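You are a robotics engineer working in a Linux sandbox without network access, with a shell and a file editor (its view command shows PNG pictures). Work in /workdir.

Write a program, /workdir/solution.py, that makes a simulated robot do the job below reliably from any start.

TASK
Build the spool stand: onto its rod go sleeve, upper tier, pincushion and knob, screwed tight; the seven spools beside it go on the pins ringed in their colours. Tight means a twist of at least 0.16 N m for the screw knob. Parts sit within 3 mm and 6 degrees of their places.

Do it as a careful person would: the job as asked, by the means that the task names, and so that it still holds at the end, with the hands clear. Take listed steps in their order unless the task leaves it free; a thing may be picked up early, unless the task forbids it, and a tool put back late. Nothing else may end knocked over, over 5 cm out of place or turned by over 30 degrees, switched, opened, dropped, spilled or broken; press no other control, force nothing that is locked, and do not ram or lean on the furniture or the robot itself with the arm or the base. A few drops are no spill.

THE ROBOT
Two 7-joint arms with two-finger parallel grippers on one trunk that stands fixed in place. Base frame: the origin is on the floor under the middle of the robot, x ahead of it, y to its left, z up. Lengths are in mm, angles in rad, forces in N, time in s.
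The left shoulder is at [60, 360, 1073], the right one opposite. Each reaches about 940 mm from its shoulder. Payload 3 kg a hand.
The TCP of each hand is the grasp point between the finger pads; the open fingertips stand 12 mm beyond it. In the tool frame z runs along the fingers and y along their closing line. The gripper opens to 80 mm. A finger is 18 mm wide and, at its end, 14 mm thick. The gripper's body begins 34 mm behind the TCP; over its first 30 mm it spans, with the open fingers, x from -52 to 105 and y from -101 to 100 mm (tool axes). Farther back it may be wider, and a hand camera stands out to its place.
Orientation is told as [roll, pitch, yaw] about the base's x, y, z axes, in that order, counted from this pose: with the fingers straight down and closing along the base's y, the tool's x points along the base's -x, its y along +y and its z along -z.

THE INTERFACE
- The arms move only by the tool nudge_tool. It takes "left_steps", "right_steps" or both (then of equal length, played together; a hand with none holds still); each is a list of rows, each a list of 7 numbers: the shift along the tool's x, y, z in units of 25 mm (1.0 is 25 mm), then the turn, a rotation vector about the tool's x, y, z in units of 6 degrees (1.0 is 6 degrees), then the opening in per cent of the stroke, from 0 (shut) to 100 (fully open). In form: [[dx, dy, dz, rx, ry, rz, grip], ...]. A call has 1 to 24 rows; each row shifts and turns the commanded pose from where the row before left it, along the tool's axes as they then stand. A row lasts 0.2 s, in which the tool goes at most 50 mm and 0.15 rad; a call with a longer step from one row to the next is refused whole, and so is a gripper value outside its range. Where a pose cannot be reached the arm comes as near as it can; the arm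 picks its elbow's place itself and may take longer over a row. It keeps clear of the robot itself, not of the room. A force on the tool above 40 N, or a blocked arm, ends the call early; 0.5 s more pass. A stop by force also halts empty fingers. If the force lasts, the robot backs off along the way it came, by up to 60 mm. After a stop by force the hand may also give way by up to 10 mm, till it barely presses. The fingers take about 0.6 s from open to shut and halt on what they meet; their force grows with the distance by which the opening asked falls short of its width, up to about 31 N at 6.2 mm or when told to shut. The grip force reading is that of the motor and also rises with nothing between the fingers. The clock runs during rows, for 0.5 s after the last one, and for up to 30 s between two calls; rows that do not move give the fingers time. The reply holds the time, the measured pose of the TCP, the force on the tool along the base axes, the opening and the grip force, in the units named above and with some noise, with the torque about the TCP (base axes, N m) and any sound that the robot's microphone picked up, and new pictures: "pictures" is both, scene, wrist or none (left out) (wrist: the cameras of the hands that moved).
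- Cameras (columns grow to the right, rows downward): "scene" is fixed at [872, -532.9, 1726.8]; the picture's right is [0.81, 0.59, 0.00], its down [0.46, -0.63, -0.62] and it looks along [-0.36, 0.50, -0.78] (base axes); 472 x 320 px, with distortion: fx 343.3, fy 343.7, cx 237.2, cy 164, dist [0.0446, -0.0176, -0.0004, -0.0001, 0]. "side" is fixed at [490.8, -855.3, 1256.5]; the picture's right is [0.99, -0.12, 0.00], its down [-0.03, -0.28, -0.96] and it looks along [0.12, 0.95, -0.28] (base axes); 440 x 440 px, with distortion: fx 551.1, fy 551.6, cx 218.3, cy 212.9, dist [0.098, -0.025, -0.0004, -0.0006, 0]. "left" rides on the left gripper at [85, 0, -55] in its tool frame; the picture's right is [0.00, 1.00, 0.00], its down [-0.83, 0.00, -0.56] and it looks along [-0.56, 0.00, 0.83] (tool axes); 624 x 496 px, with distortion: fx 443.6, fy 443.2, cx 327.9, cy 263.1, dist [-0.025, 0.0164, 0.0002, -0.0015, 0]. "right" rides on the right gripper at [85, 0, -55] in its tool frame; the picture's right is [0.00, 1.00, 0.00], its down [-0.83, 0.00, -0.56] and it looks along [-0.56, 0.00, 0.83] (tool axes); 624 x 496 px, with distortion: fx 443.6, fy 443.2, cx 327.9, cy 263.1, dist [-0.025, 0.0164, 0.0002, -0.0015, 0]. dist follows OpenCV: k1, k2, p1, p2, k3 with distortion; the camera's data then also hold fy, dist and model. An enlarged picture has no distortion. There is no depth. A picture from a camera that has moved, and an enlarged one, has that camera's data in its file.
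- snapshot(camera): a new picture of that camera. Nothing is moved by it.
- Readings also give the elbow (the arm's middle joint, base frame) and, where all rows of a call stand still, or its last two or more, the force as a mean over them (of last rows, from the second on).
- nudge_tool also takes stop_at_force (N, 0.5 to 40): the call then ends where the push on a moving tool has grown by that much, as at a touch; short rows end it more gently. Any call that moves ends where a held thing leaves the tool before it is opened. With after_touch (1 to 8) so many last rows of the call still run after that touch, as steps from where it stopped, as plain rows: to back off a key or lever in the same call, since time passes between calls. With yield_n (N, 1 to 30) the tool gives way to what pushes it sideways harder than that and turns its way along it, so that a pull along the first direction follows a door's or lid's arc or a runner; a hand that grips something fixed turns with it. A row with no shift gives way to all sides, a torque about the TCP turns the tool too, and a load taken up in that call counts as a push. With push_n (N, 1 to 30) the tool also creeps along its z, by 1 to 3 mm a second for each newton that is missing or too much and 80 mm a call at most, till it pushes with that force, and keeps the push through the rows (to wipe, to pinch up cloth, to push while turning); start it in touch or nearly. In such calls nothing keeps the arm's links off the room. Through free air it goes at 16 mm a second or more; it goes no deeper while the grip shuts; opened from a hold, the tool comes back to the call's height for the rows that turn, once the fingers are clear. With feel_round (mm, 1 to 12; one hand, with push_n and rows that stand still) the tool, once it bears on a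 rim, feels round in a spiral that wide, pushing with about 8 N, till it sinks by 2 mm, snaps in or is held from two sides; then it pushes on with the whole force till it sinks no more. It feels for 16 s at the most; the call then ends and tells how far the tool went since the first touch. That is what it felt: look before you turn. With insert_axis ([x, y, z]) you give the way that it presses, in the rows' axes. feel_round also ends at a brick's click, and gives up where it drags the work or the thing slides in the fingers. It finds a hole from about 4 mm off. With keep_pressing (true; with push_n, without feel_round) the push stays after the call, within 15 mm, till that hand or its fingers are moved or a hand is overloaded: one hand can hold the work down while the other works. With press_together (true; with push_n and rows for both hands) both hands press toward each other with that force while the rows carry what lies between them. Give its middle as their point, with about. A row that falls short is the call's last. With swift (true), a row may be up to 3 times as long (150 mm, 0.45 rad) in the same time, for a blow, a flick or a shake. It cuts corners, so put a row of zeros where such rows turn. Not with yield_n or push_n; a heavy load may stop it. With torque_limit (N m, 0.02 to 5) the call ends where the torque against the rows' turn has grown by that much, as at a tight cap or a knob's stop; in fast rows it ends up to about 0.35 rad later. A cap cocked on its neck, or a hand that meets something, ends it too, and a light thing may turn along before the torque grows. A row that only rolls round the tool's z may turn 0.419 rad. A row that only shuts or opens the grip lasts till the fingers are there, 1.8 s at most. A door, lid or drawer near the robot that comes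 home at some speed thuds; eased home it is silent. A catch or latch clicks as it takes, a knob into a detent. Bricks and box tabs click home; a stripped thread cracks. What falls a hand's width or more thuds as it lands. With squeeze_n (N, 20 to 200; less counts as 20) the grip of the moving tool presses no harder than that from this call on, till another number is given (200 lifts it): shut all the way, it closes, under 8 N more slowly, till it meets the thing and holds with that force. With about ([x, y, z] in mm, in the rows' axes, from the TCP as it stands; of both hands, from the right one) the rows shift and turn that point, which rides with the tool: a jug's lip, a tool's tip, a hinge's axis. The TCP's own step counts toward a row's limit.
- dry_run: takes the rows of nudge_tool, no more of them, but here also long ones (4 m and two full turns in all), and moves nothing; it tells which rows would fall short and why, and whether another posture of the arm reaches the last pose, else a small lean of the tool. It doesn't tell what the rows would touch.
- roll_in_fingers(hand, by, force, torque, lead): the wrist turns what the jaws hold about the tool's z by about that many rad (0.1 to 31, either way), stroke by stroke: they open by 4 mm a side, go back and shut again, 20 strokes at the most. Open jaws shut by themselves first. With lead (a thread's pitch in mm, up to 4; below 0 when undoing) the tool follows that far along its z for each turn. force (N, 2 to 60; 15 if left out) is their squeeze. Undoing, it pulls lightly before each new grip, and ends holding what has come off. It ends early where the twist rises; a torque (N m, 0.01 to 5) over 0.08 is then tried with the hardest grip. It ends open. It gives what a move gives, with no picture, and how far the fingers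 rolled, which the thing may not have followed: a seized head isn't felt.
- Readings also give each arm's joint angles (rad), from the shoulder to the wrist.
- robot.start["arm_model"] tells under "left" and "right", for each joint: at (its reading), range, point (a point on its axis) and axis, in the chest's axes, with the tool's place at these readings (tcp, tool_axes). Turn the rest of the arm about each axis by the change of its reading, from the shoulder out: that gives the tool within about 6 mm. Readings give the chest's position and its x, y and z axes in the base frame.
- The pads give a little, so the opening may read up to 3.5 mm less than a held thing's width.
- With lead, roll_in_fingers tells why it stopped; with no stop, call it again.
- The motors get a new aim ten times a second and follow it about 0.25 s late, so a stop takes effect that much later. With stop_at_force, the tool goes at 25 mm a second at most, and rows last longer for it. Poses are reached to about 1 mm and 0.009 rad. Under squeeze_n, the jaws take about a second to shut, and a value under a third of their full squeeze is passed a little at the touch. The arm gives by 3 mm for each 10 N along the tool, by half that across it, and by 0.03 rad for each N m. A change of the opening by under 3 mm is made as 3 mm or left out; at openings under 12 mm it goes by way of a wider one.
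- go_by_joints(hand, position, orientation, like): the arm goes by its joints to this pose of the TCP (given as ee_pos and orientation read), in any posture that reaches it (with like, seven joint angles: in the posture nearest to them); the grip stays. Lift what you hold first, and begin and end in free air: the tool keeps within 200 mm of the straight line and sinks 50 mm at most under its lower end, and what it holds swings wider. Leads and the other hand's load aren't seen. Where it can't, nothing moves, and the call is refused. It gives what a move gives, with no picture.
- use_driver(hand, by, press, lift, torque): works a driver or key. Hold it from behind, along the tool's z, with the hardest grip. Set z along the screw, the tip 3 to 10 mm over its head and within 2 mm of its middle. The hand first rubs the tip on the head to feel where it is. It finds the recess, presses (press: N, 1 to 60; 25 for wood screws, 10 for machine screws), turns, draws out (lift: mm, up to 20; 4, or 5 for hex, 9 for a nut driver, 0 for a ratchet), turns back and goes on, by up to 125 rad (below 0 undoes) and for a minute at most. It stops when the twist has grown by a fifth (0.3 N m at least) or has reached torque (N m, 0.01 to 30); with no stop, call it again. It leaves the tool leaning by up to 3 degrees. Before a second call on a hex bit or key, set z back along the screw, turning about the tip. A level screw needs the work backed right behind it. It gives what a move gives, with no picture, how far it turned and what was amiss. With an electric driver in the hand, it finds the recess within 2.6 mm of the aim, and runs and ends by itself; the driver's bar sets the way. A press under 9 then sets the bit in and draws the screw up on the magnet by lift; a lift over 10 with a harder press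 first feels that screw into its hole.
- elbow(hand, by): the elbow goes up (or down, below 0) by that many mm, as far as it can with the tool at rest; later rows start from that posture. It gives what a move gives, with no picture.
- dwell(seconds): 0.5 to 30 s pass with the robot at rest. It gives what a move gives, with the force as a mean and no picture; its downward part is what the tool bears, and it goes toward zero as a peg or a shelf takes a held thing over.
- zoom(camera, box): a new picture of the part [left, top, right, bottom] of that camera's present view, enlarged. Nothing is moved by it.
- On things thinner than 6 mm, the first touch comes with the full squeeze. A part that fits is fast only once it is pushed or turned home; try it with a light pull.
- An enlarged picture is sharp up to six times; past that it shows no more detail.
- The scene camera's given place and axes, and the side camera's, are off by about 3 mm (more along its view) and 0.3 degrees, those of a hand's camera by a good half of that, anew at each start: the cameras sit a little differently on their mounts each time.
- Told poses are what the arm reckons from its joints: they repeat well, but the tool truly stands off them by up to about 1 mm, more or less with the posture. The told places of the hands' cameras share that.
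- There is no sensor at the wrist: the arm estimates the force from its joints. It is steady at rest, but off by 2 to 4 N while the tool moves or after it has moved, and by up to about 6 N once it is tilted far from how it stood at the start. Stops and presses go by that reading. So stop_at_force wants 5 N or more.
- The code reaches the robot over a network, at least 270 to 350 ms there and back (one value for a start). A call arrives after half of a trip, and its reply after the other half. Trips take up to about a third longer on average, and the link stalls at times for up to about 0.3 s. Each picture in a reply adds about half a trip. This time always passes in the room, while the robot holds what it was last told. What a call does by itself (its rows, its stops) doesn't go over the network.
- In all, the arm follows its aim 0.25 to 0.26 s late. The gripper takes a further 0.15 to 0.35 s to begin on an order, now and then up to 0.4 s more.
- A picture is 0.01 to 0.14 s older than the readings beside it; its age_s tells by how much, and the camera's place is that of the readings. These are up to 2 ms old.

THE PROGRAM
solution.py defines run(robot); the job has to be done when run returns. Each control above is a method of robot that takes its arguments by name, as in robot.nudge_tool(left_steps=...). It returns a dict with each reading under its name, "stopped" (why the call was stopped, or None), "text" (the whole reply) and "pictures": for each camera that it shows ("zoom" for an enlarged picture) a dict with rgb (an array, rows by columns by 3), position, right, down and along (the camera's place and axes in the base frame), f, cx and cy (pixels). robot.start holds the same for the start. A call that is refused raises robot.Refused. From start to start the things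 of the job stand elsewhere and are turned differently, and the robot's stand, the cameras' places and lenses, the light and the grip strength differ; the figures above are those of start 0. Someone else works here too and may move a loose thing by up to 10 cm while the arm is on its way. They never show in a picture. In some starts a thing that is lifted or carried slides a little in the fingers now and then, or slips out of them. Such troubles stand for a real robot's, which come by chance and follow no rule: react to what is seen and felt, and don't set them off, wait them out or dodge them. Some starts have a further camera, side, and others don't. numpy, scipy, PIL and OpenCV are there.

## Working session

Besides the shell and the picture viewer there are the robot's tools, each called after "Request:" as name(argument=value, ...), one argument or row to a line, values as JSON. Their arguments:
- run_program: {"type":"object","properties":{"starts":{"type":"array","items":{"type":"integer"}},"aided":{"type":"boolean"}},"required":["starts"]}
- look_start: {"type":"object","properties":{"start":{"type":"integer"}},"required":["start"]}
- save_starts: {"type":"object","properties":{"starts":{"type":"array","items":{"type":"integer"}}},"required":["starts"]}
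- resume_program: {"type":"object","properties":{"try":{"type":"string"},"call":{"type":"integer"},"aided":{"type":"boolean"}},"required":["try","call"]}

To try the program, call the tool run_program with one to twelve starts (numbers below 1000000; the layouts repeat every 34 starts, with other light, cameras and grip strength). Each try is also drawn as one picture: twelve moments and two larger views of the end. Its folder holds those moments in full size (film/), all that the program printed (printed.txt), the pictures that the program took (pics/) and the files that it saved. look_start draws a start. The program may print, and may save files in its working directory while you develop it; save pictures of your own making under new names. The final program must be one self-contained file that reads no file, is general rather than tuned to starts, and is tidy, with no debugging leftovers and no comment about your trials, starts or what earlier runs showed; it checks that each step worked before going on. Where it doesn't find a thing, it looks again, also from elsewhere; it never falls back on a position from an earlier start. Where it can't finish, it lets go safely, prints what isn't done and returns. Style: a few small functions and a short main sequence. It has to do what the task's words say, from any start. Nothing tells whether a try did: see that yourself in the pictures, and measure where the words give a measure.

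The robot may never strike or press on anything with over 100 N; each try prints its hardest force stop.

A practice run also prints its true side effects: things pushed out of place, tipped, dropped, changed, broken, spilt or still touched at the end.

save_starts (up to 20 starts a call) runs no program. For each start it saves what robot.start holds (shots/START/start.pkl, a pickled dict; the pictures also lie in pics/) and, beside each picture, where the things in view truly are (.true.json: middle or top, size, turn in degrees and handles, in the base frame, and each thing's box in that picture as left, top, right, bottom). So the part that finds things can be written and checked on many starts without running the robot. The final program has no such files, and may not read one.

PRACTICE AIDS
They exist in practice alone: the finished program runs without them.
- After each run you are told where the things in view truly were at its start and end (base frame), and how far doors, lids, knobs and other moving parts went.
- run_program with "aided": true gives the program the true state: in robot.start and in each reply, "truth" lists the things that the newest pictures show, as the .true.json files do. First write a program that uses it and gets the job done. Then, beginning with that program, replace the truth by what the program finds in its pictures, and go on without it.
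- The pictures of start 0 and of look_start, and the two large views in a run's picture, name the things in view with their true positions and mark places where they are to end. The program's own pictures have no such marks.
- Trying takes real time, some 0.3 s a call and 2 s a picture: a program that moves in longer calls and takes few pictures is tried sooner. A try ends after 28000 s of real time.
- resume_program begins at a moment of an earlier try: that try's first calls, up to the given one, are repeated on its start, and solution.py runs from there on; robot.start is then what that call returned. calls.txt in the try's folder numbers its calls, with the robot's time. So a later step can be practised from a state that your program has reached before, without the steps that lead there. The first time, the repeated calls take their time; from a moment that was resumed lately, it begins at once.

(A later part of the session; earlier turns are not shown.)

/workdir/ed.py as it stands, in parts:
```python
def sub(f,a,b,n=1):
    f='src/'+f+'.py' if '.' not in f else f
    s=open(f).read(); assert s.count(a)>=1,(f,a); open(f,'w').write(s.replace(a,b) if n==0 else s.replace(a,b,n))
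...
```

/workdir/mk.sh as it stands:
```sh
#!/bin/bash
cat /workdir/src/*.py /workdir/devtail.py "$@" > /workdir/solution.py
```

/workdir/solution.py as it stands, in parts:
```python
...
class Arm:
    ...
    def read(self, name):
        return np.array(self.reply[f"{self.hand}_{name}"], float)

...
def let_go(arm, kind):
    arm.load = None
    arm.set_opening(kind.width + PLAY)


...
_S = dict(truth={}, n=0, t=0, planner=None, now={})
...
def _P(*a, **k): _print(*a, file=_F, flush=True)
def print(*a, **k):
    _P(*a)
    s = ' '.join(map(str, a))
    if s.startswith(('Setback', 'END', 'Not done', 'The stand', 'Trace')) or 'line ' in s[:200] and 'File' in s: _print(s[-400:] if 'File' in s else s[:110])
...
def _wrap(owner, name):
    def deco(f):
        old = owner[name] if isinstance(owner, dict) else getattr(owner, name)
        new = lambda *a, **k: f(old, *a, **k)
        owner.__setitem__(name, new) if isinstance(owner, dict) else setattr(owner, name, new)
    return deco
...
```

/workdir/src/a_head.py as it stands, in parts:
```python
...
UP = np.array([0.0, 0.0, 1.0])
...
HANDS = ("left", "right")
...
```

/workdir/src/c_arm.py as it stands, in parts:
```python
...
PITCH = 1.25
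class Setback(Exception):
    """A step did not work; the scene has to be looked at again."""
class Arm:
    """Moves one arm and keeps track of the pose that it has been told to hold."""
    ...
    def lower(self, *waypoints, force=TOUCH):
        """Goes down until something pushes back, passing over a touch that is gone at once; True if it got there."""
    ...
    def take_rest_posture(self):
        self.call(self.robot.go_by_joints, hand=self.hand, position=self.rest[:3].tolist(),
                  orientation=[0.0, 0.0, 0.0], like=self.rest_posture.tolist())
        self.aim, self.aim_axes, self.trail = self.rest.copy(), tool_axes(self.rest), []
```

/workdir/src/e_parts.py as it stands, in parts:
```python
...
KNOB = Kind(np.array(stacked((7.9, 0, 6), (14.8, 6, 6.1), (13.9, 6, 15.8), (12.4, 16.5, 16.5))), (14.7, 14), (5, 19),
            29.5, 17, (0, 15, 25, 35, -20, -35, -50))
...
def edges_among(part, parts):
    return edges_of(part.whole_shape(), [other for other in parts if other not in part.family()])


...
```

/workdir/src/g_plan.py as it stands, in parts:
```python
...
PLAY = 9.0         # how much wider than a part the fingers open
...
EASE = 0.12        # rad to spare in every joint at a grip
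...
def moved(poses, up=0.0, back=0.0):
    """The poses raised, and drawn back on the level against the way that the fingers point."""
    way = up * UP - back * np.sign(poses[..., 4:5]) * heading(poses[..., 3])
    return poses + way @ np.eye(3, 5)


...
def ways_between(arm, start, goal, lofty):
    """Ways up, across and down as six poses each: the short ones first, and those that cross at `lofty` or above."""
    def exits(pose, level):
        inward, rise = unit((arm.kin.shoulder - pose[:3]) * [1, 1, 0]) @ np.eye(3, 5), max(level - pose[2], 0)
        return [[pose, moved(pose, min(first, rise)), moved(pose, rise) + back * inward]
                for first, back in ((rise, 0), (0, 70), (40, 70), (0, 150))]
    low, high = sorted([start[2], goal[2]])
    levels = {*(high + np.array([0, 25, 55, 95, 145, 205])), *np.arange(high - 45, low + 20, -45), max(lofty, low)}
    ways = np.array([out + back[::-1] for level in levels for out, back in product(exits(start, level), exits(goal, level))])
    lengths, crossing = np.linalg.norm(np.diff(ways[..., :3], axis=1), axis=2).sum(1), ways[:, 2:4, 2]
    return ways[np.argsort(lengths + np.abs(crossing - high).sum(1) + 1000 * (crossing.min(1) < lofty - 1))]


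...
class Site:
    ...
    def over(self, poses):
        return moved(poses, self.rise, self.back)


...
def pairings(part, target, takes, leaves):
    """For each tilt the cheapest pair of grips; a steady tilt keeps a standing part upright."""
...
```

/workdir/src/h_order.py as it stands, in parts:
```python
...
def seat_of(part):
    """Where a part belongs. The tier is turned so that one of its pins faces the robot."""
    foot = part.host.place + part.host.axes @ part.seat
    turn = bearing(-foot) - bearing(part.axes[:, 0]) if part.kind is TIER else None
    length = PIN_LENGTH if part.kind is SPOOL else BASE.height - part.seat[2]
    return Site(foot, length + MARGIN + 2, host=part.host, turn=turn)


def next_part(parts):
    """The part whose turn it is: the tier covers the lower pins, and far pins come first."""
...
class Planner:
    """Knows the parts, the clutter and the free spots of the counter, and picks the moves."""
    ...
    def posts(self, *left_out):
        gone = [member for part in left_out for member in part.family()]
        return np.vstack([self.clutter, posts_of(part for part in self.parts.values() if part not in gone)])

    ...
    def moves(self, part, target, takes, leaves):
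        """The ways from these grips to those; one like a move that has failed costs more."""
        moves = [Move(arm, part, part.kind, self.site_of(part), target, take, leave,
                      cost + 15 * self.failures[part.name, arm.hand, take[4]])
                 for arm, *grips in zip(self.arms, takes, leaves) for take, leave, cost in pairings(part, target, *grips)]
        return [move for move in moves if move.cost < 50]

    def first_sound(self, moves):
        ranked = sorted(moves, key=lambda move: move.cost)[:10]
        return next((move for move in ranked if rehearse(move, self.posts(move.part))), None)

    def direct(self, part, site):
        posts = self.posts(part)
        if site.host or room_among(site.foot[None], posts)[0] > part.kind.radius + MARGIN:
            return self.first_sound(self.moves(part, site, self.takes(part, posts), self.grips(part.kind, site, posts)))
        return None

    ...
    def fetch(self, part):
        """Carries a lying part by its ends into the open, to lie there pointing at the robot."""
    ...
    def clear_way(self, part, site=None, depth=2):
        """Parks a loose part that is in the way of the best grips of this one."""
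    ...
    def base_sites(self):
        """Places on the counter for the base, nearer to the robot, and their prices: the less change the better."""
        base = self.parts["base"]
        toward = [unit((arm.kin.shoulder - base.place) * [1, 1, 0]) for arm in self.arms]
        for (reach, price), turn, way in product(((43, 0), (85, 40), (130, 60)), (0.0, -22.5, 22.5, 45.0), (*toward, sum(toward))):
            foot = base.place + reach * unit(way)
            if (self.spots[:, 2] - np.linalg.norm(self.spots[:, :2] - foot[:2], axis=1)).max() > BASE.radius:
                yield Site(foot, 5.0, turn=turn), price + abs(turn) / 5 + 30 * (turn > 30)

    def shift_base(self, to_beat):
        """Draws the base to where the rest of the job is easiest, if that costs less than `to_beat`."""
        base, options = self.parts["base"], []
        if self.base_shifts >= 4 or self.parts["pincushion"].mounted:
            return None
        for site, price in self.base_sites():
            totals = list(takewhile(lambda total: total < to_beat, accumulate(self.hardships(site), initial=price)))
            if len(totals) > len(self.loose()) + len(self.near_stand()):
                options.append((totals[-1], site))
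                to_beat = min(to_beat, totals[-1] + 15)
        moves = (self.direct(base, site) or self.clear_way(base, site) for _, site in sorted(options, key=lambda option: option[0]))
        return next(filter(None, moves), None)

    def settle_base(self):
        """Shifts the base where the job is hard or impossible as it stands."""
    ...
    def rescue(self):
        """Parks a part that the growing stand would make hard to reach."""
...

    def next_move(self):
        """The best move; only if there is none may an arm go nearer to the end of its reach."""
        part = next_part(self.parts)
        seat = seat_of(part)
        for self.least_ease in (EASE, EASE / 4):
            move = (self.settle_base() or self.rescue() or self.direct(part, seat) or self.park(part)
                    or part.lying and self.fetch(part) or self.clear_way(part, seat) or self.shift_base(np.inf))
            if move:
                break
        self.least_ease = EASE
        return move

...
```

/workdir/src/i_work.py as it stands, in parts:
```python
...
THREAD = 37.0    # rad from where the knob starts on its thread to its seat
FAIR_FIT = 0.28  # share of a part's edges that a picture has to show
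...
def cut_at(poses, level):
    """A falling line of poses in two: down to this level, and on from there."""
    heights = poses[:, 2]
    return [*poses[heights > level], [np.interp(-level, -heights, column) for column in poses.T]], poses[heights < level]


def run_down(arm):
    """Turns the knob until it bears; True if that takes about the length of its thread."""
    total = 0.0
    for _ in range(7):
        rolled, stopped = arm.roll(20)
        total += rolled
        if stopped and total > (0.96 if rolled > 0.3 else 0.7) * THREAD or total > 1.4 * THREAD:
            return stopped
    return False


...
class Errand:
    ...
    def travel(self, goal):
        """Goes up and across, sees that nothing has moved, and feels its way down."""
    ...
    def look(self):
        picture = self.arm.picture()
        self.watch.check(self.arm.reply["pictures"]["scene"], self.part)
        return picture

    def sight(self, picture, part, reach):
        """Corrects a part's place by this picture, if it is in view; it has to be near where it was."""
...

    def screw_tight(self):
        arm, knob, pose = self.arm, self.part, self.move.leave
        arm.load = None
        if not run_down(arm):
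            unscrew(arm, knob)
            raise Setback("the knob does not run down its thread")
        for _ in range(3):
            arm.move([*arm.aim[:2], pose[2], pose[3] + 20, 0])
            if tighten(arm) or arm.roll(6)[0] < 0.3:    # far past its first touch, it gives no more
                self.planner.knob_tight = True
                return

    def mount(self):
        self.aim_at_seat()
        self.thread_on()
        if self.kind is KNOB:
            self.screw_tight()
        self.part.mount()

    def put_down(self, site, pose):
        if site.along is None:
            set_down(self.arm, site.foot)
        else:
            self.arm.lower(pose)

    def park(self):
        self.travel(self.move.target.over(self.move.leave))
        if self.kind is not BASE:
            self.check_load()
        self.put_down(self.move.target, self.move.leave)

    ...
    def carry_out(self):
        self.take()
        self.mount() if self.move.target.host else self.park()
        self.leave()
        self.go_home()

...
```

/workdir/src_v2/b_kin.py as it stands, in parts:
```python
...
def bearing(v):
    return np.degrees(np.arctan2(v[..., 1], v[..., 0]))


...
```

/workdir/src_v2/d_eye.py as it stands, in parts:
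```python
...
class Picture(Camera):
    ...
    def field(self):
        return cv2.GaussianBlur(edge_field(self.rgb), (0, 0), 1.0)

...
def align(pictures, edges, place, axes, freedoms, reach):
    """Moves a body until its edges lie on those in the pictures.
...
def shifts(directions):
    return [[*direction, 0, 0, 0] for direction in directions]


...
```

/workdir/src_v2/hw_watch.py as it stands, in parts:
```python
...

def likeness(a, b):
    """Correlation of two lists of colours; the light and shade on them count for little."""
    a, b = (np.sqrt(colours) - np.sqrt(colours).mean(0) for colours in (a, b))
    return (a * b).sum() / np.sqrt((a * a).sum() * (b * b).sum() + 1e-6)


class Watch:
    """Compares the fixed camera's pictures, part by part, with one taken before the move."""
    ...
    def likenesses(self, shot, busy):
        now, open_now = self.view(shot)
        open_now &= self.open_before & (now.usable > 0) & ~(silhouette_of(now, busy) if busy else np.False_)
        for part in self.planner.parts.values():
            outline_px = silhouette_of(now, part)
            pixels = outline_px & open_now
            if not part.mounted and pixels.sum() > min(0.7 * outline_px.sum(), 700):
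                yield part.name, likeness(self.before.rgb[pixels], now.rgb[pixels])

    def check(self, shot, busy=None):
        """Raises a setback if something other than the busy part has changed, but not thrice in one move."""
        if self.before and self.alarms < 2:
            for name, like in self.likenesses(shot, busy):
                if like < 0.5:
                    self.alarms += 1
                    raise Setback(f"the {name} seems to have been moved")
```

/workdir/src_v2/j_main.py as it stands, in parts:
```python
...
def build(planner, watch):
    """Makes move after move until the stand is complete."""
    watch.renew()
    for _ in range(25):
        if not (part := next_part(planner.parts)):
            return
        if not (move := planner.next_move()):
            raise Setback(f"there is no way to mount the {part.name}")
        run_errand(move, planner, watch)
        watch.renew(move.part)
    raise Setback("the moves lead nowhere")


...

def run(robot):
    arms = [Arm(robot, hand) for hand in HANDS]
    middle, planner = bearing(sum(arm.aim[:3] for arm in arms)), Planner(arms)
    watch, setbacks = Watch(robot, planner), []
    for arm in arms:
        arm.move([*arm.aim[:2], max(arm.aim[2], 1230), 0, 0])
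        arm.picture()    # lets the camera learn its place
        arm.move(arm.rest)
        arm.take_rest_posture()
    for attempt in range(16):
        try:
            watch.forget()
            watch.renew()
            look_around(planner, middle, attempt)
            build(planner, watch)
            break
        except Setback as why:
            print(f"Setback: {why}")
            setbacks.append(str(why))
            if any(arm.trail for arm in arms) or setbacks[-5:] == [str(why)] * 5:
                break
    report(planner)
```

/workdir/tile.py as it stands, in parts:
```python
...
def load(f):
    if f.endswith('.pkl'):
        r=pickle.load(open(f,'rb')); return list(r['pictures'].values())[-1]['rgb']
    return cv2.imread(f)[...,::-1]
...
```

```bash
cd /workdir && export OMP_NUM_THREADS=1; rm -rf src_v3; cp -r src src_v3; cat ed.py; python - <<'E'
from ed import *
sub('hw_watch','''def likeness(a, b):
    """Correlation of two lists of colours; the light and shade on them count for little."""
    a, b = (np.sqrt(colours) - np.sqrt(colours).mean(0) for colours in (a, b))
''','''def likeness(a, b):
    """Correlation of two patches of edge directions, which light and shade hardly change."""
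''')
sub('hw_watch','likeness(self.before.rgb[pixels], now.rgb[pixels])','likeness(self.before.field[pixels], now.field[pixels])')
sub('hw_watch','if like < 0.5:','if like < 0.45:')

# a knob left on the rod
sub('i_work','''def run_down(arm):
    """Turns the knob until it bears; True if that takes about the length of its thread."""''','''def run_down(arm, thread):
    """Turns the knob until it bears; True if that takes about the length of thread that is left."""''')
sub('i_work','''if stopped and total > (0.96 if rolled > 0.3 else 0.7) * THREAD or''','''if stopped and total >= (0.96 if rolled > 0.3 else 0.7) * thread or''')
sub('i_work','''    def screw_tight(self):
''','''    def screw_tight(self, thread=THREAD):
''')
sub('i_work','if not run_down(arm):','if not run_down(arm, thread):')
sub('i_work','''                self.planner.knob_tight = True
                return

''','''                self.planner.knob_tight = True
                return
        raise Setback("the knob does not get tight")

    def rescrew(self):
        """Screws down a knob that has been left on the rod, from the height at which it is seen."""
        arm, knob, site = self.arm, self.part, self.move.target
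        arm.opening = KNOB.width + PLAY
        self.travel(site.over(self.move.leave))
        picture = self.look()
        self.sight(picture, knob.host, 7.0)
        foot, edges = seat_of(knob).foot, edges_among(knob, self.planner.parts.values())
        place, _, share = align([picture], edges, foot + 4 * UP, knob.axes, shifts([UP]), [6])
        pose = self.move.leave + (place - site.foot) @ np.eye(3, 5)
        if share < FAIR_FIT or not arm.lower(moved(pose, 25), pose):
            raise Setback("the knob is not upright on the rod")
        self.screw_tight(2 * np.pi * max(place[2] - foot[2] - 2, 0) / PITCH)

''')
sub('i_work','''        self.take()
        self.mount() if self.move.target.host else self.park()
''','''        if self.part.mounted:
            self.rescrew()
        else:
            self.take()
            self.mount() if self.move.target.host else self.park()
''')
sub('h_order','''    def next_move(self):
        """The best move; only if there is none may an arm go nearer to the end of its reach."""
        part = next_part(self.parts)
        seat = seat_of(part)
        for self.least_ease in (EASE, EASE / 4):
            move = (self.settle_base() or self.rescue() or self.direct(part, seat) or self.park(part)
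                    or part.lying and self.fetch(part) or self.clear_way(part, seat) or self.shift_base(np.inf))
            if move:
                break
''','''    def regrip(self, knob):
        """A move that begins and ends at the knob's seat."""
        site = replace(seat_of(knob), rise=40.0)
        grips = self.grips(KNOB, site, self.posts(knob))
        return self.first_sound(replace(move, source=site) for move in self.moves(knob, site, grips, grips))

    def unfinished(self):
        """The part to work on, or None once the job is done."""
        return next_part(self.parts) or (None if self.knob_tight else self.parts["knob"])

    def move_for(self, part):
        if part.mounted:
            return self.regrip(part)
        seat = seat_of(part)
        return (self.settle_base() or self.rescue() or self.direct(part, seat) or self.park(part)
                or part.lying and self.fetch(part) or self.clear_way(part, seat) or self.shift_base(np.inf))

    def next_move(self):
        """The best move; only if there is none may an arm go nearer to the end of its reach."""
        for self.least_ease in (EASE, EASE / 4):
            if move := self.move_for(self.unfinished()):
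                break
''')
sub('j_main','if not (part := next_part(planner.parts)):','if not (part := planner.unfinished()):')

# long lines
sub('g_plan','''    ways = np.array([out + back[::-1] for level in levels for out, back in product(exits(start, level), exits(goal, level))])
''','''    ways = np.array([out + back[::-1] for level in levels
                     for out, back in product(exits(start, level), exits(goal, level))])
''')
sub('h_order','''                 for arm, *grips in zip(self.arms, takes, leaves) for take, leave, cost in pairings(part, target, *grips)]
''','''                 for arm, *grips in zip(self.arms, takes, leaves)
                 for take, leave, cost in pairings(part, target, *grips)]
''')
sub('h_order','''        for (reach, price), turn, way in product(((43, 0), (85, 40), (130, 60)), (0.0, -22.5, 22.5, 45.0), (*toward, sum(toward))):
''','''        reaches, swings = ((43, 0), (85, 40), (130, 60)), (0.0, -22.5, 22.5, 45.0)
        for (reach, price), turn, way in product(reaches, swings, (*toward, sum(toward))):
''')
sub('h_order','''        moves = (self.direct(base, site) or self.clear_way(base, site) for _, site in sorted(options, key=lambda option: option[0]))
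''','''        options.sort(key=lambda option: option[0])
        moves = (self.direct(base, site) or self.clear_way(base, site) for _, site in options)
''')
sub('j_main','''def run(robot):
    arms = [Arm(robot, hand) for hand in HANDS]
    middle, planner = bearing(sum(arm.aim[:3] for arm in arms)), Planner(arms)
    watch, setbacks = Watch(robot, planner), []
    for arm in arms:
        arm.move([*arm.aim[:2], max(arm.aim[2], 1230), 0, 0])
        arm.picture()    # lets the camera learn its place
        arm.move(arm.rest)
        arm.take_rest_posture()
    for attempt in range(16):
''','''def get_ready(arm):
    """Takes a first picture, from which the hand's camera learns its place, and goes to rest."""
    with suppress(Setback):
        arm.move([*arm.aim[:2], max(arm.aim[2], 1230), 0, 0])
        arm.picture()
        arm.move(arm.rest)
        arm.take_rest_posture()


def run(robot):
    arms = [Arm(robot, hand) for hand in HANDS]
    middle, planner = bearing(sum(arm.aim[:3] for arm in arms)), Planner(arms)
    watch, setbacks = Watch(robot, planner), []
    for arm in arms:
        get_ready(arm)
    for attempt in range(20):
''')
E
cat src/*.py | awk 'length>120{print NR": "length}'; cat src/*.py > /tmp/s.py; python -m pyflakes /tmp/s.py 2>&1 | head; cat devknob.py | head -30; cat plan_test.py | head -50
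```

```text
def sub(f,a,b,n=1):
    f='src/'+f+'.py' if '.' not in f else f
    s=open(f).read(); assert s.count(a)>=1,(f,a); open(f,'w').write(s.replace(a,b) if n==0 else s.replace(a,b,n))
def cut(f,a,b,new):
    f='src/'+f+'.py' if '.' not in f else f
    s=open(f).read(); i=s.index(a); j=s.index(b,i) if b else len(s); open(f,'w').write(s[:i]+new+s[j:])
1541: 121
python3.13: No module named pyflakes

def _run(robot):
    arms = [Arm(robot, hand) for hand in HANDS]
    middle, planner = bearing(sum(arm.aim[:3] for arm in arms)), Planner(arms)
    watch = Watch(robot, planner)
    for arm in arms:
        arm.move([*arm.aim[:2], max(arm.aim[2], 1230), 0, 0]); arm.picture(); arm.move(arm.rest); arm.take_rest_posture()
    look_around(planner, middle, 0)
    rng = np.random.default_rng(int(abs(_S['truth']['base']['centre'][1]) * 10))
    watch.forget()
    for name in ('knob', 'pincushion'):
        part = planner.parts[name]; m = planner.park(part)
        if not m: continue
        _S['part'] = name
        e = Errand(m, planner, watch); a = m.arm
        try:
            e.take(); e.travel(m.target.over(m.leave)); p = a.aim.copy(); d = rng.uniform(15, 45) * -np.sign(p[4] + 1)
            a.move(p + [0, 0, 0, 0, d]); a.load = None; a.set_opening(70); a.move(p); robot.dwell(seconds=2); a.picture()
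            t = _S['truth'][name]; print('END drop', name, round(d), 'tilt', t['tilt'], 'off', np.round(np.array(t['centre']) - m.target.foot), t['foot_top_z'])
            part.put(np.array([*t['centre'][:2], COUNTER]), np.eye(3)); e.go_home()
        except Setback as why:
            print('Setback', why); e.back_off()
    pictures = survey(arms, middle, 0)
    _pk.dump([(p.lens, p.position, p.usable > 0, _tint(p)) for p in pictures], open('views_dropped.pkl', 'wb'))
    _pk.dump(_S['truth'], open('truth_dropped.pkl', 'wb'))
exec(open('dev.py').read())
import types,os
num=lambda f:int(''.join(c for c in f.split('/')[-1] if c.isdigit()))
SC={int(f.split('start')[1].split('/')[0])%34:f for f in sorted(glob.glob('runs/*/scene.pkl'))}
for f in sorted(glob.glob('runs/*/scene_3[0-9].pkl')):
    if pickle.load(open(f,'rb'))[1] is not None: SC[int(f.split('start')[1].split('/')[0])%34]=f
def scene(s):
    T=truth(s); parts={short(p.name):p for p in true_parts(T)}
    for n,p in parts.items(): p.name=n
    level=24
    for n in ('sleeve','tier','pincushion','knob'):
        parts[n].host,parts[n].seat=parts['base'],level*UP; level+=parts[n].kind.height
    for i,c in enumerate(('red','blue','yellow','white','green','orange','purple')):
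        h=parts['base' if i<4 else 'tier']; sp=parts[c+' spool']; sp.host=h; sp.seat=pin_places(*h.kind.pins[:2])[i%4]+h.kind.pins[2]*UP
    if s in SC: posts,spots=pickle.load(open(SC[s],'rb'))
    else:
        posts,spots=pickle.load(open(SC[0],'rb')); b=parts['base'].place
        c=[t for n,t in T.items() if 'crank' in n]
        d=np.array(c[0]['centre'][:2])-[825,380] if c else np.array([50*(b[0]>720),np.round((b[1]-30)/50)*50])
        posts[:,:2]+=d; spots[:,:2]+=d
        posts=posts[np.array([room_among(np.array([p.place for p in parts.values()]),q[None]).min()>22 for q in posts])]
    if SC.get(s,SC[0]).endswith('scene.pkl'): posts[:,2:]-=4
    posts=posts[(posts[:, 2] > 3) | (room_among(posts, posts_of(parts.values())) > 17)]
    robot=types.SimpleNamespace(start=start(s),Refused=Exception)
    P=Planner([Arm(robot,h) for h in HANDS]); P.parts,P.clutter,P.spots=parts,posts,spots
    return P
def state(run,k=-1):
    s=int(run.split('start')[1]); P=scene(s%34)
    fs=sorted(glob.glob('runs/%s/c*_sight.pkl'%run)+glob.glob('runs/%s/c*_rest.pkl'%run),key=num); d=pickle.load(open(fs[k],'rb'))
    sc=sorted([f for f in glob.glob('runs/%s/scene_*.pkl'%run) if num(f)<=num(fs[k])],key=num)[-1]
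    P.clutter,P.spots=pickle.load(open(sc,'rb'))
    for n,p,a,m in d['parts']:
        q=P.parts[n]
        if q.kind.pins: a=upright(min(bearing(a[:,0])+np.arange(0,360,360/q.kind.pins[0]),key=lambda y:abs(wrap(y-bearing(q.axes[:,0])))))
        q.place,q.axes=p,a
        if m: q.host.riders.append(q)
    P.clutter=P.clutter[(P.clutter[:, 2] > 3) | (room_among(P.clutter, posts_of(P.parts.values())) > 17)]
    return P
def apply(P,m):
    if m.kind.endwise:
        ax=upright(m.target.along)@ON_ITS_SIDE; m.part.put(m.target.foot-ax[:,2]*m.kind.height/2,ax); return
    m.part.put(m.target.foot,np.eye(3) if m.part.lying else upright(m.leave[3]-m.take[3])@m.part.axes)
    if m.target.host: m.part.mount()
    P.note_done(m)
def play(P,tag):
    t=time.time(); line=[]; c=P.clutter; P.trim_clutter(); line.append('trim%d'%(c-P.clutter).max())
    for i in range(24):
        if not next_part(P.parts): break
        m=P.next_move()
        if not m: line.append('FAIL '+next_part(P.parts).name); break
```

```bash
cd /workdir && export OMP_NUM_THREADS=1; cat src/*.py | sed -n 1541p; cat > devscrew.py <<'E'

def next_part(parts):
    return next((parts[n] for n in ('sleeve', 'tier', 'pincushion', 'knob') if not parts[n].mounted), None)
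_V = {}
def _variant():
    if 'v' not in _V:
        y = _S['truth']['base']['centre'][1]; _V['v'] = 'A' if y > 35 else 'B' if y > -40 else 'C' if y > -100 else 'D'; print('END variant', _V['v'])
    return _V['v']
@_wrap(_G, 'line_up')
def _(old, arm, point):
    old(arm, point)
    if arm.load.kind is KNOB and _variant() in 'AD' and not _V.get('done'):
        _V['done'] = 1; let_go(arm, KNOB); raise Setback('dev: knob let go over the rod')
@_wrap(Arm, 'roll')
def _(old, arm, by):
    r = old(arm, by); _P('  roll', by, r)
    if not _V.get('done') and (_variant() == 'B' or _variant() == 'C' and r[1]):
        _V['done'] = 1; raise Setback('dev: screwing cut short')
    return r
@_wrap(Errand, 'screw_tight')
def _(old, s, *a):
    print('END screw', a, 'true knob', _S['truth']['knob']['centre'], _S['truth']['knob']['tilt']); return old(s, *a)
E
./mk.sh devscrew.py; python -c "
import ast;ast.parse(open('solution.py').read())"; python plan_test.py 2 9 29 31 | cut -c1-250
```

```text
    return [*poses[heights > level], [np.interp(-level, -heights, column) for column in poses.T]], poses[heights < level]
2 14s trim4 whit:L40(17) purp:L10(18)
9 37s trim0 *base43:R20(1)
29 100s trim8 *pinc:L0(1) *blue:L0(3) *base43:L20(1) *knob:R35(18)
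31 42s trim0 *base43:R20(1) *gree:L40(8)
```

```bash
cd /workdir && export OMP_NUM_THREADS=1; python - <<'E'
from ed import *
sub('i_work','''    heights = poses[:, 2]
    return [*poses[heights > level], [np.interp(-level, -heights, column) for column in poses.T]], poses[heights < level]
''','''    heights = poses[:, 2]
    crossing = [np.interp(-level, -heights, column) for column in poses.T]
    return [*poses[heights > level], crossing], poses[heights < level]
''')
E
./mk.sh devscrew.py
```

```text
(no output)
```

Request:
run_program(
  starts=[131,106,104,122],
  aided=true,
)

```text
start 131: the program ran to its end; ended at 91 s after 38 calls; force stops 0; side effects: none; picture: runs/024_start131/film.png
truly, at the start (base frame, mm): spool stand base middle [753.0, 29.0, 996.0], turned -91.0 degrees; brass sleeve middle [657.0, -38.0, 937.0], turned 74.0 degrees; upper tier middle [735.0, -243.0, 940.0], turned -112.0 degrees; pincushion middle [615.0, 39.0, 921.0], turned -144.0 degrees; red cotton spool middle [684.0, 194.0, 932.0], turned 55.0 degrees; blue cotton spool middle [693.0, 137.0, 932.0], turned 120.0 degrees; yellow cotton spool middle [752.0, 251.0, 932.0], turned 52.0 degrees; white cotton spool middle [764.0, 160.0, 932.0], turned -159.0 degrees; green cotton spool middle [818.0, 241.0, 932.0], turned -125.0 degrees; orange cotton spool middle [600.0, 158.0, 932.0], turned 23.0 degrees; purple cotton spool middle [676.0, 277.0, 932.0], turned -58.0 degrees; screw knob middle [886.0, -34.0, 919.0], turned -60.0 degrees
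truly, at the end (base frame, mm): spool stand base middle [753.0, 29.0, 996.0], turned -91.0 degrees; brass sleeve middle [657.0, -38.0, 937.0], turned 74.0 degrees; upper tier middle [735.0, -243.0, 940.0], turned -112.0 degrees; pincushion middle [615.0, 39.0, 921.0], turned -144.0 degrees; red cotton spool middle [684.0, 194.0, 932.0], turned 55.0 degrees; blue cotton spool middle [693.0, 137.0, 932.0], turned 120.0 degrees; yellow cotton spool middle [752.0, 251.0, 932.0], turned 52.0 degrees; white cotton spool middle [764.0, 160.0, 932.0], turned -159.0 degrees; green cotton spool middle [818.0, 241.0, 932.0], turned -125.0 degrees; orange cotton spool middle [600.0, 158.0, 932.0], turned 23.0 degrees; purple cotton spool middle [676.0, 277.0, 932.0], turned -58.0 degrees; screw knob middle [886.0, -34.0, 919.0], turned -60.0 degrees
truly, parts that move: bobbin winder crank turns from 0 (shut) to 360 (open) degrees: 0 at the start, 0 to 0 on the way, 0 at the end; vacuum pump knob slides from 0 (shut) to 42 (open) mm: -0 at the start, -0 to -0 on the way, -0 at the end; vacuum treat jar lid turns from 0 (shut) to 100 (open) degrees: -0 at the start, -0 to -0 on the way, -0 at the end; vacuum release button slides from 0 (shut) to 3 (open) mm: -0 at the start, -0 to -0 on the way, -0 at the end; tester contact slides from 0 (shut) to 22 (open) mm: -0 at the start, -0 to -0 on the way, -0 at the end
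~~~~~~~~~~^^^^^^^^^^^^^^^^^^^
  File "solution.py", line 1382, in move_for
    return (self.settle_base() or self.rescue() or self.direct(part, seat) or self.park(part)
                                  ~~~~~~~~~~~^^
  File "solution.py", line 1362, in rescue
    later = cheapest(self.takes(part, ahead[part.name][1]))
                                      ~~~~~^^^^^^^^^^^
KeyError: 'orange spool'

END calls 38 time 70.8 cpu 61

start 106: the program ran to its end; ended at 92 s after 38 calls; force stops 0; side effects: none; picture: runs/024_start106/film.png
truly, at the start (base frame, mm): spool stand base middle [724.0, 31.0, 996.0], turned -121.0 degrees; brass sleeve middle [585.0, -164.0, 937.0], turned 2.0 degrees; upper tier middle [715.0, -135.0, 940.0], turned -90.0 degrees; pincushion middle [655.0, -268.0, 921.0], turned 87.0 degrees; red cotton spool middle [584.0, 209.0, 932.0], turned 38.0 degrees; blue cotton spool middle [674.0, 167.0, 932.0], turned -178.0 degrees; yellow cotton spool middle [640.0, 302.0, 932.0], turned 128.0 degrees; white cotton spool middle [788.0, 194.0, 932.0], turned -73.0 degrees; green cotton spool middle [739.0, 400.0, 932.0], turned -119.0 degrees; orange cotton spool middle [588.0, 36.0, 932.0], turned 46.0 degrees; purple cotton spool middle [662.0, 233.0, 932.0], turned -21.0 degrees; screw knob middle [591.0, -314.0, 919.0], turned 82.0 degrees; tester contact middle [860.0, -166.0, 943.0], slid to -0.0 (shut 0.0, open 22.0); thread reel middle [870.0, -280.0, 936.0], turned -90.0 degrees; vacuum pump knob middle [920.0, 130.0, 1103.0], slid to -0.0 (shut 0.0, open 42.0); cell tester middle [880.0, -130.0, 926.0], turned -90.0 degrees
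truly, at the end (base frame, mm): spool stand base middle [724.0, 31.0, 996.0], turned -121.0 degrees; brass sleeve middle [585.0, -164.0, 937.0], turned 2.0 degrees; upper tier middle [715.0, -135.0, 940.0], turned -90.0 degrees; pincushion middle [655.0, -268.0, 921.0], turned 87.0 degrees; red cotton spool middle [584.0, 209.0, 932.0], turned 38.0 degrees; blue cotton spool middle [674.0, 167.0, 932.0], turned -178.0 degrees; yellow cotton spool middle [640.0, 302.0, 932.0], turned 128.0 degrees; white cotton spool middle [788.0, 194.0, 932.0], turned -73.0 degrees; green cotton spool middle [739.0, 400.0, 932.0], turned -119.0 degrees; orange cotton spool middle [588.0, 36.0, 932.0], turned 46.0 degrees; purple cotton spool middle [662.0, 233.0, 932.0], turned -21.0 degrees; screw knob middle [591.0, -314.0, 919.0], turned 82.0 degrees
truly, parts that move: tester contact slides from 0 (shut) to 22 (open) mm: -0 at the start, -0 to -0 on the way, -0 at the end; vacuum pump knob slides from 0 (shut) to 42 (open) mm: -0 at the start, -0 to -0 on the way, -0 at the end; bobbin winder crank turns from 0 (shut) to 360 (open) degrees: 0 at the start, 0 to 0 on the way, 0 at the end; winder bobbin cup turns from 0 (shut) to 360 (open) degrees: 0 at the start, 0 to 0 on the way, 0 at the end; vacuum treat jar lid turns from 0 (shut) to 100 (open) degrees: -0 at the start, -0 to -0 on the way, -0 at the end; vacuum release button slides from 0 (shut) to 3 (open) mm: -0 at the start, -0 to -0 on the way, -0 at the end; stud press lever turns from 0 (shut) to 42 (open) degrees: -0 at the start, -0 to -0 on the way, -0 at the end
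~~~~~~~~~~~~~^^^^^^^^^^^^^^^^^^^
  File "solution.py", line 1382, in move_for
    return (self.settle_base() or self.rescue() or self.direct(part, seat) or self.park(part)
                                  ~~~~~~~~~~~^^
  File "solution.py", line 1362, in rescue
    later = cheapest(self.takes(part, ahead[part.name][1]))
                                      ~~~~~^^^^^^^^^^^
KeyError: 'red spool'

END calls 38 time 72.4 cpu 23

start 104: the program ran to its end; ended at 90 s after 38 calls; force stops 0; side effects: none; picture: runs/024_start104/film.png
truly, at the start (base frame, mm): spool stand base middle [642.0, -71.0, 996.0], turned 83.0 degrees; brass sleeve middle [868.0, -73.0, 937.0], turned 48.0 degrees; upper tier middle [610.0, -246.0, 940.0], turned -90.0 degrees; pincushion middle [690.0, -439.0, 921.0], turned -148.0 degrees; red cotton spool middle [633.0, 185.0, 932.0], turned -161.0 degrees; blue cotton spool middle [714.0, 49.0, 932.0], turned 58.0 degrees; yellow cotton spool middle [657.0, 314.0, 932.0], turned 65.0 degrees; white cotton spool middle [828.0, 5.0, 932.0], turned -88.0 degrees; green cotton spool middle [650.0, 253.0, 932.0], turned 155.0 degrees; orange cotton spool middle [694.0, 107.0, 932.0], turned -174.0 degrees; purple cotton spool middle [834.0, 134.0, 932.0], turned -142.0 degrees; screw knob middle [794.0, -235.0, 919.0], turned 40.0 degrees; bobbin winder crank middle [825.0, 280.0, 961.0], turned to 0.0 degrees (shut 0.0, open 360.0); vacuum pump knob middle [920.0, 30.0, 1103.0], slid to -0.0 (shut 0.0, open 42.0); vacuum treat jar lid middle [918.0, 30.0, 1035.0], turned to -0.0 degrees (shut 0.0, open 100.0)
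truly, at the end (base frame, mm): spool stand base middle [642.0, -71.0, 996.0], turned 83.0 degrees; brass sleeve middle [868.0, -73.0, 937.0], turned 48.0 degrees; upper tier middle [610.0, -246.0, 940.0], turned -90.0 degrees; pincushion middle [690.0, -439.0, 921.0], turned -148.0 degrees; red cotton spool middle [633.0, 185.0, 932.0], turned -161.0 degrees; blue cotton spool middle [714.0, 49.0, 932.0], turned 58.0 degrees; yellow cotton spool middle [657.0, 314.0, 932.0], turned 65.0 degrees; white cotton spool middle [828.0, 5.0, 932.0], turned -88.0 degrees; green cotton spool middle [650.0, 253.0, 932.0], turned 155.0 degrees; orange cotton spool middle [694.0, 107.0, 932.0], turned -174.0 degrees; purple cotton spool middle [834.0, 134.0, 932.0], turned -142.0 degrees; screw knob middle [794.0, -235.0, 919.0], turned 40.0 degrees
truly, parts that move: bobbin winder crank turns from 0 (shut) to 360 (open) degrees: 0 at the start, 0 to 0 on the way, 0 at the end; vacuum pump knob slides from 0 (shut) to 42 (open) mm: -0 at the start, -0 to -0 on the way, -0 at the end; vacuum treat jar lid turns from 0 (shut) to 100 (open) degrees: -0 at the start, -0 to -0 on the way, -0 at the end; winder bobbin cup turns from 0 (shut) to 360 (open) degrees: 0 at the start, 0 to 0 on the way, 0 at the end; vacuum release button slides from 0 (shut) to 3 (open) mm: -0 at the start, -0 to -0 on the way, -0 at the end; tester contact slides from 0 (shut) to 22 (open) mm: -0 at the start, -0 to -0 on the way, -0 at the end
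~~~~~~~~~~~~~^^^^^^^^^^^^^^^^^^^
  File "solution.py", line 1382, in move_for
    return (self.settle_base() or self.rescue() or self.direct(part, seat) or self.park(part)
                                  ~~~~~~~~~~~^^
  File "solution.py", line 1362, in rescue
    later = cheapest(self.takes(part, ahead[part.name][1]))
                                      ~~~~~^^^^^^^^^^^
KeyError: 'red spool'

END calls 38 time 71.0 cpu 23

start 122: the program ran to its end; ended at 95 s after 38 calls; force stops 0; side effects: none; picture: runs/024_start122/film.png
truly, at the start (base frame, mm): spool stand base middle [725.0, -122.0, 996.0], turned -2.0 degrees; brass sleeve middle [864.0, -185.0, 937.0], turned 5.0 degrees; upper tier middle [746.0, -272.0, 940.0], turned -84.0 degrees; pincushion middle [628.0, -295.0, 921.0], turned -92.0 degrees; red cotton spool middle [637.0, 83.0, 932.0], turned 168.0 degrees; blue cotton spool middle [853.0, -129.0, 932.0], turned 20.0 degrees; yellow cotton spool middle [800.0, 244.0, 932.0], turned 135.0 degrees; white cotton spool middle [801.0, 88.0, 932.0], turned 86.0 degrees; green cotton spool middle [908.0, 96.0, 932.0], turned 130.0 degrees; orange cotton spool middle [654.0, 12.0, 932.0], turned 158.0 degrees; purple cotton spool middle [742.0, 32.0, 932.0], turned 94.0 degrees; screw knob middle [731.0, -395.0, 919.0], turned 75.0 degrees; bobbin winder crank middle [875.0, 230.0, 961.0], turned to 0.0 degrees (shut 0.0, open 360.0); tester contact middle [910.0, -316.0, 943.0], slid to -0.0 (shut 0.0, open 22.0)
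truly, at the end (base frame, mm): spool stand base middle [725.0, -122.0, 996.0], turned -2.0 degrees; brass sleeve middle [864.0, -185.0, 937.0], turned 5.0 degrees; upper tier middle [746.0, -272.0, 940.0], turned -84.0 degrees; pincushion middle [628.0, -295.0, 921.0], turned -92.0 degrees; red cotton spool middle [637.0, 83.0, 932.0], turned 168.0 degrees; blue cotton spool middle [853.0, -129.0, 932.0], turned 20.0 degrees; yellow cotton spool middle [800.0, 244.0, 932.0], turned 135.0 degrees; white cotton spool middle [801.0, 88.0, 932.0], turned 86.0 degrees; green cotton spool middle [908.0, 96.0, 932.0], turned 130.0 degrees; orange cotton spool middle [654.0, 12.0, 932.0], turned 158.0 degrees; purple cotton spool middle [742.0, 32.0, 932.0], turned 94.0 degrees; screw knob middle [731.0, -395.0, 919.0], turned 75.0 degrees
truly, parts that move: bobbin winder crank turns from 0 (shut) to 360 (open) degrees: 0 at the start, 0 to 0 on the way, 0 at the end; tester contact slides from 0 (shut) to 22 (open) mm: -0 at the start, -0 to -0 on the way, -0 at the end; vacuum pump knob slides from 0 (shut) to 42 (open) mm: -0 at the start, -0 to -0 on the way, -0 at the end; vacuum treat jar lid turns from 0 (shut) to 100 (open) degrees: -0 at the start, -0 to -0 on the way, -0 at the end; winder bobbin cup turns from 0 (shut) to 360 (open) degrees: 0 at the start, 0 to 0 on the way, 0 at the end; vacuum release button slides from 0 (shut) to 3 (open) mm: -0 at the start, -0 to -0 on the way, -0 at the end
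~~~~~~~~~~~~~^^^^^^^^^^^^^^^^^^^
  File "solution.py", line 1382, in move_for
    return (self.settle_base() or self.rescue() or self.direct(part, seat) or self.park(part)
                                  ~~~~~~~~~~~^^
  File "solution.py", line 1362, in rescue
    later = cheapest(self.takes(part, ahead[part.name][1]))
                                      ~~~~~^^^^^^^^^^^
KeyError: 'red spool'

END calls 38 time 75.7 cpu 22
```

```bash
cd /workdir && export OMP_NUM_THREADS=1; sed -i '2,3d' devscrew.py; head -4 devscrew.py; ./mk.sh devscrew.py
```

```text
_V = {}
def _variant():
    if 'v' not in _V:
```

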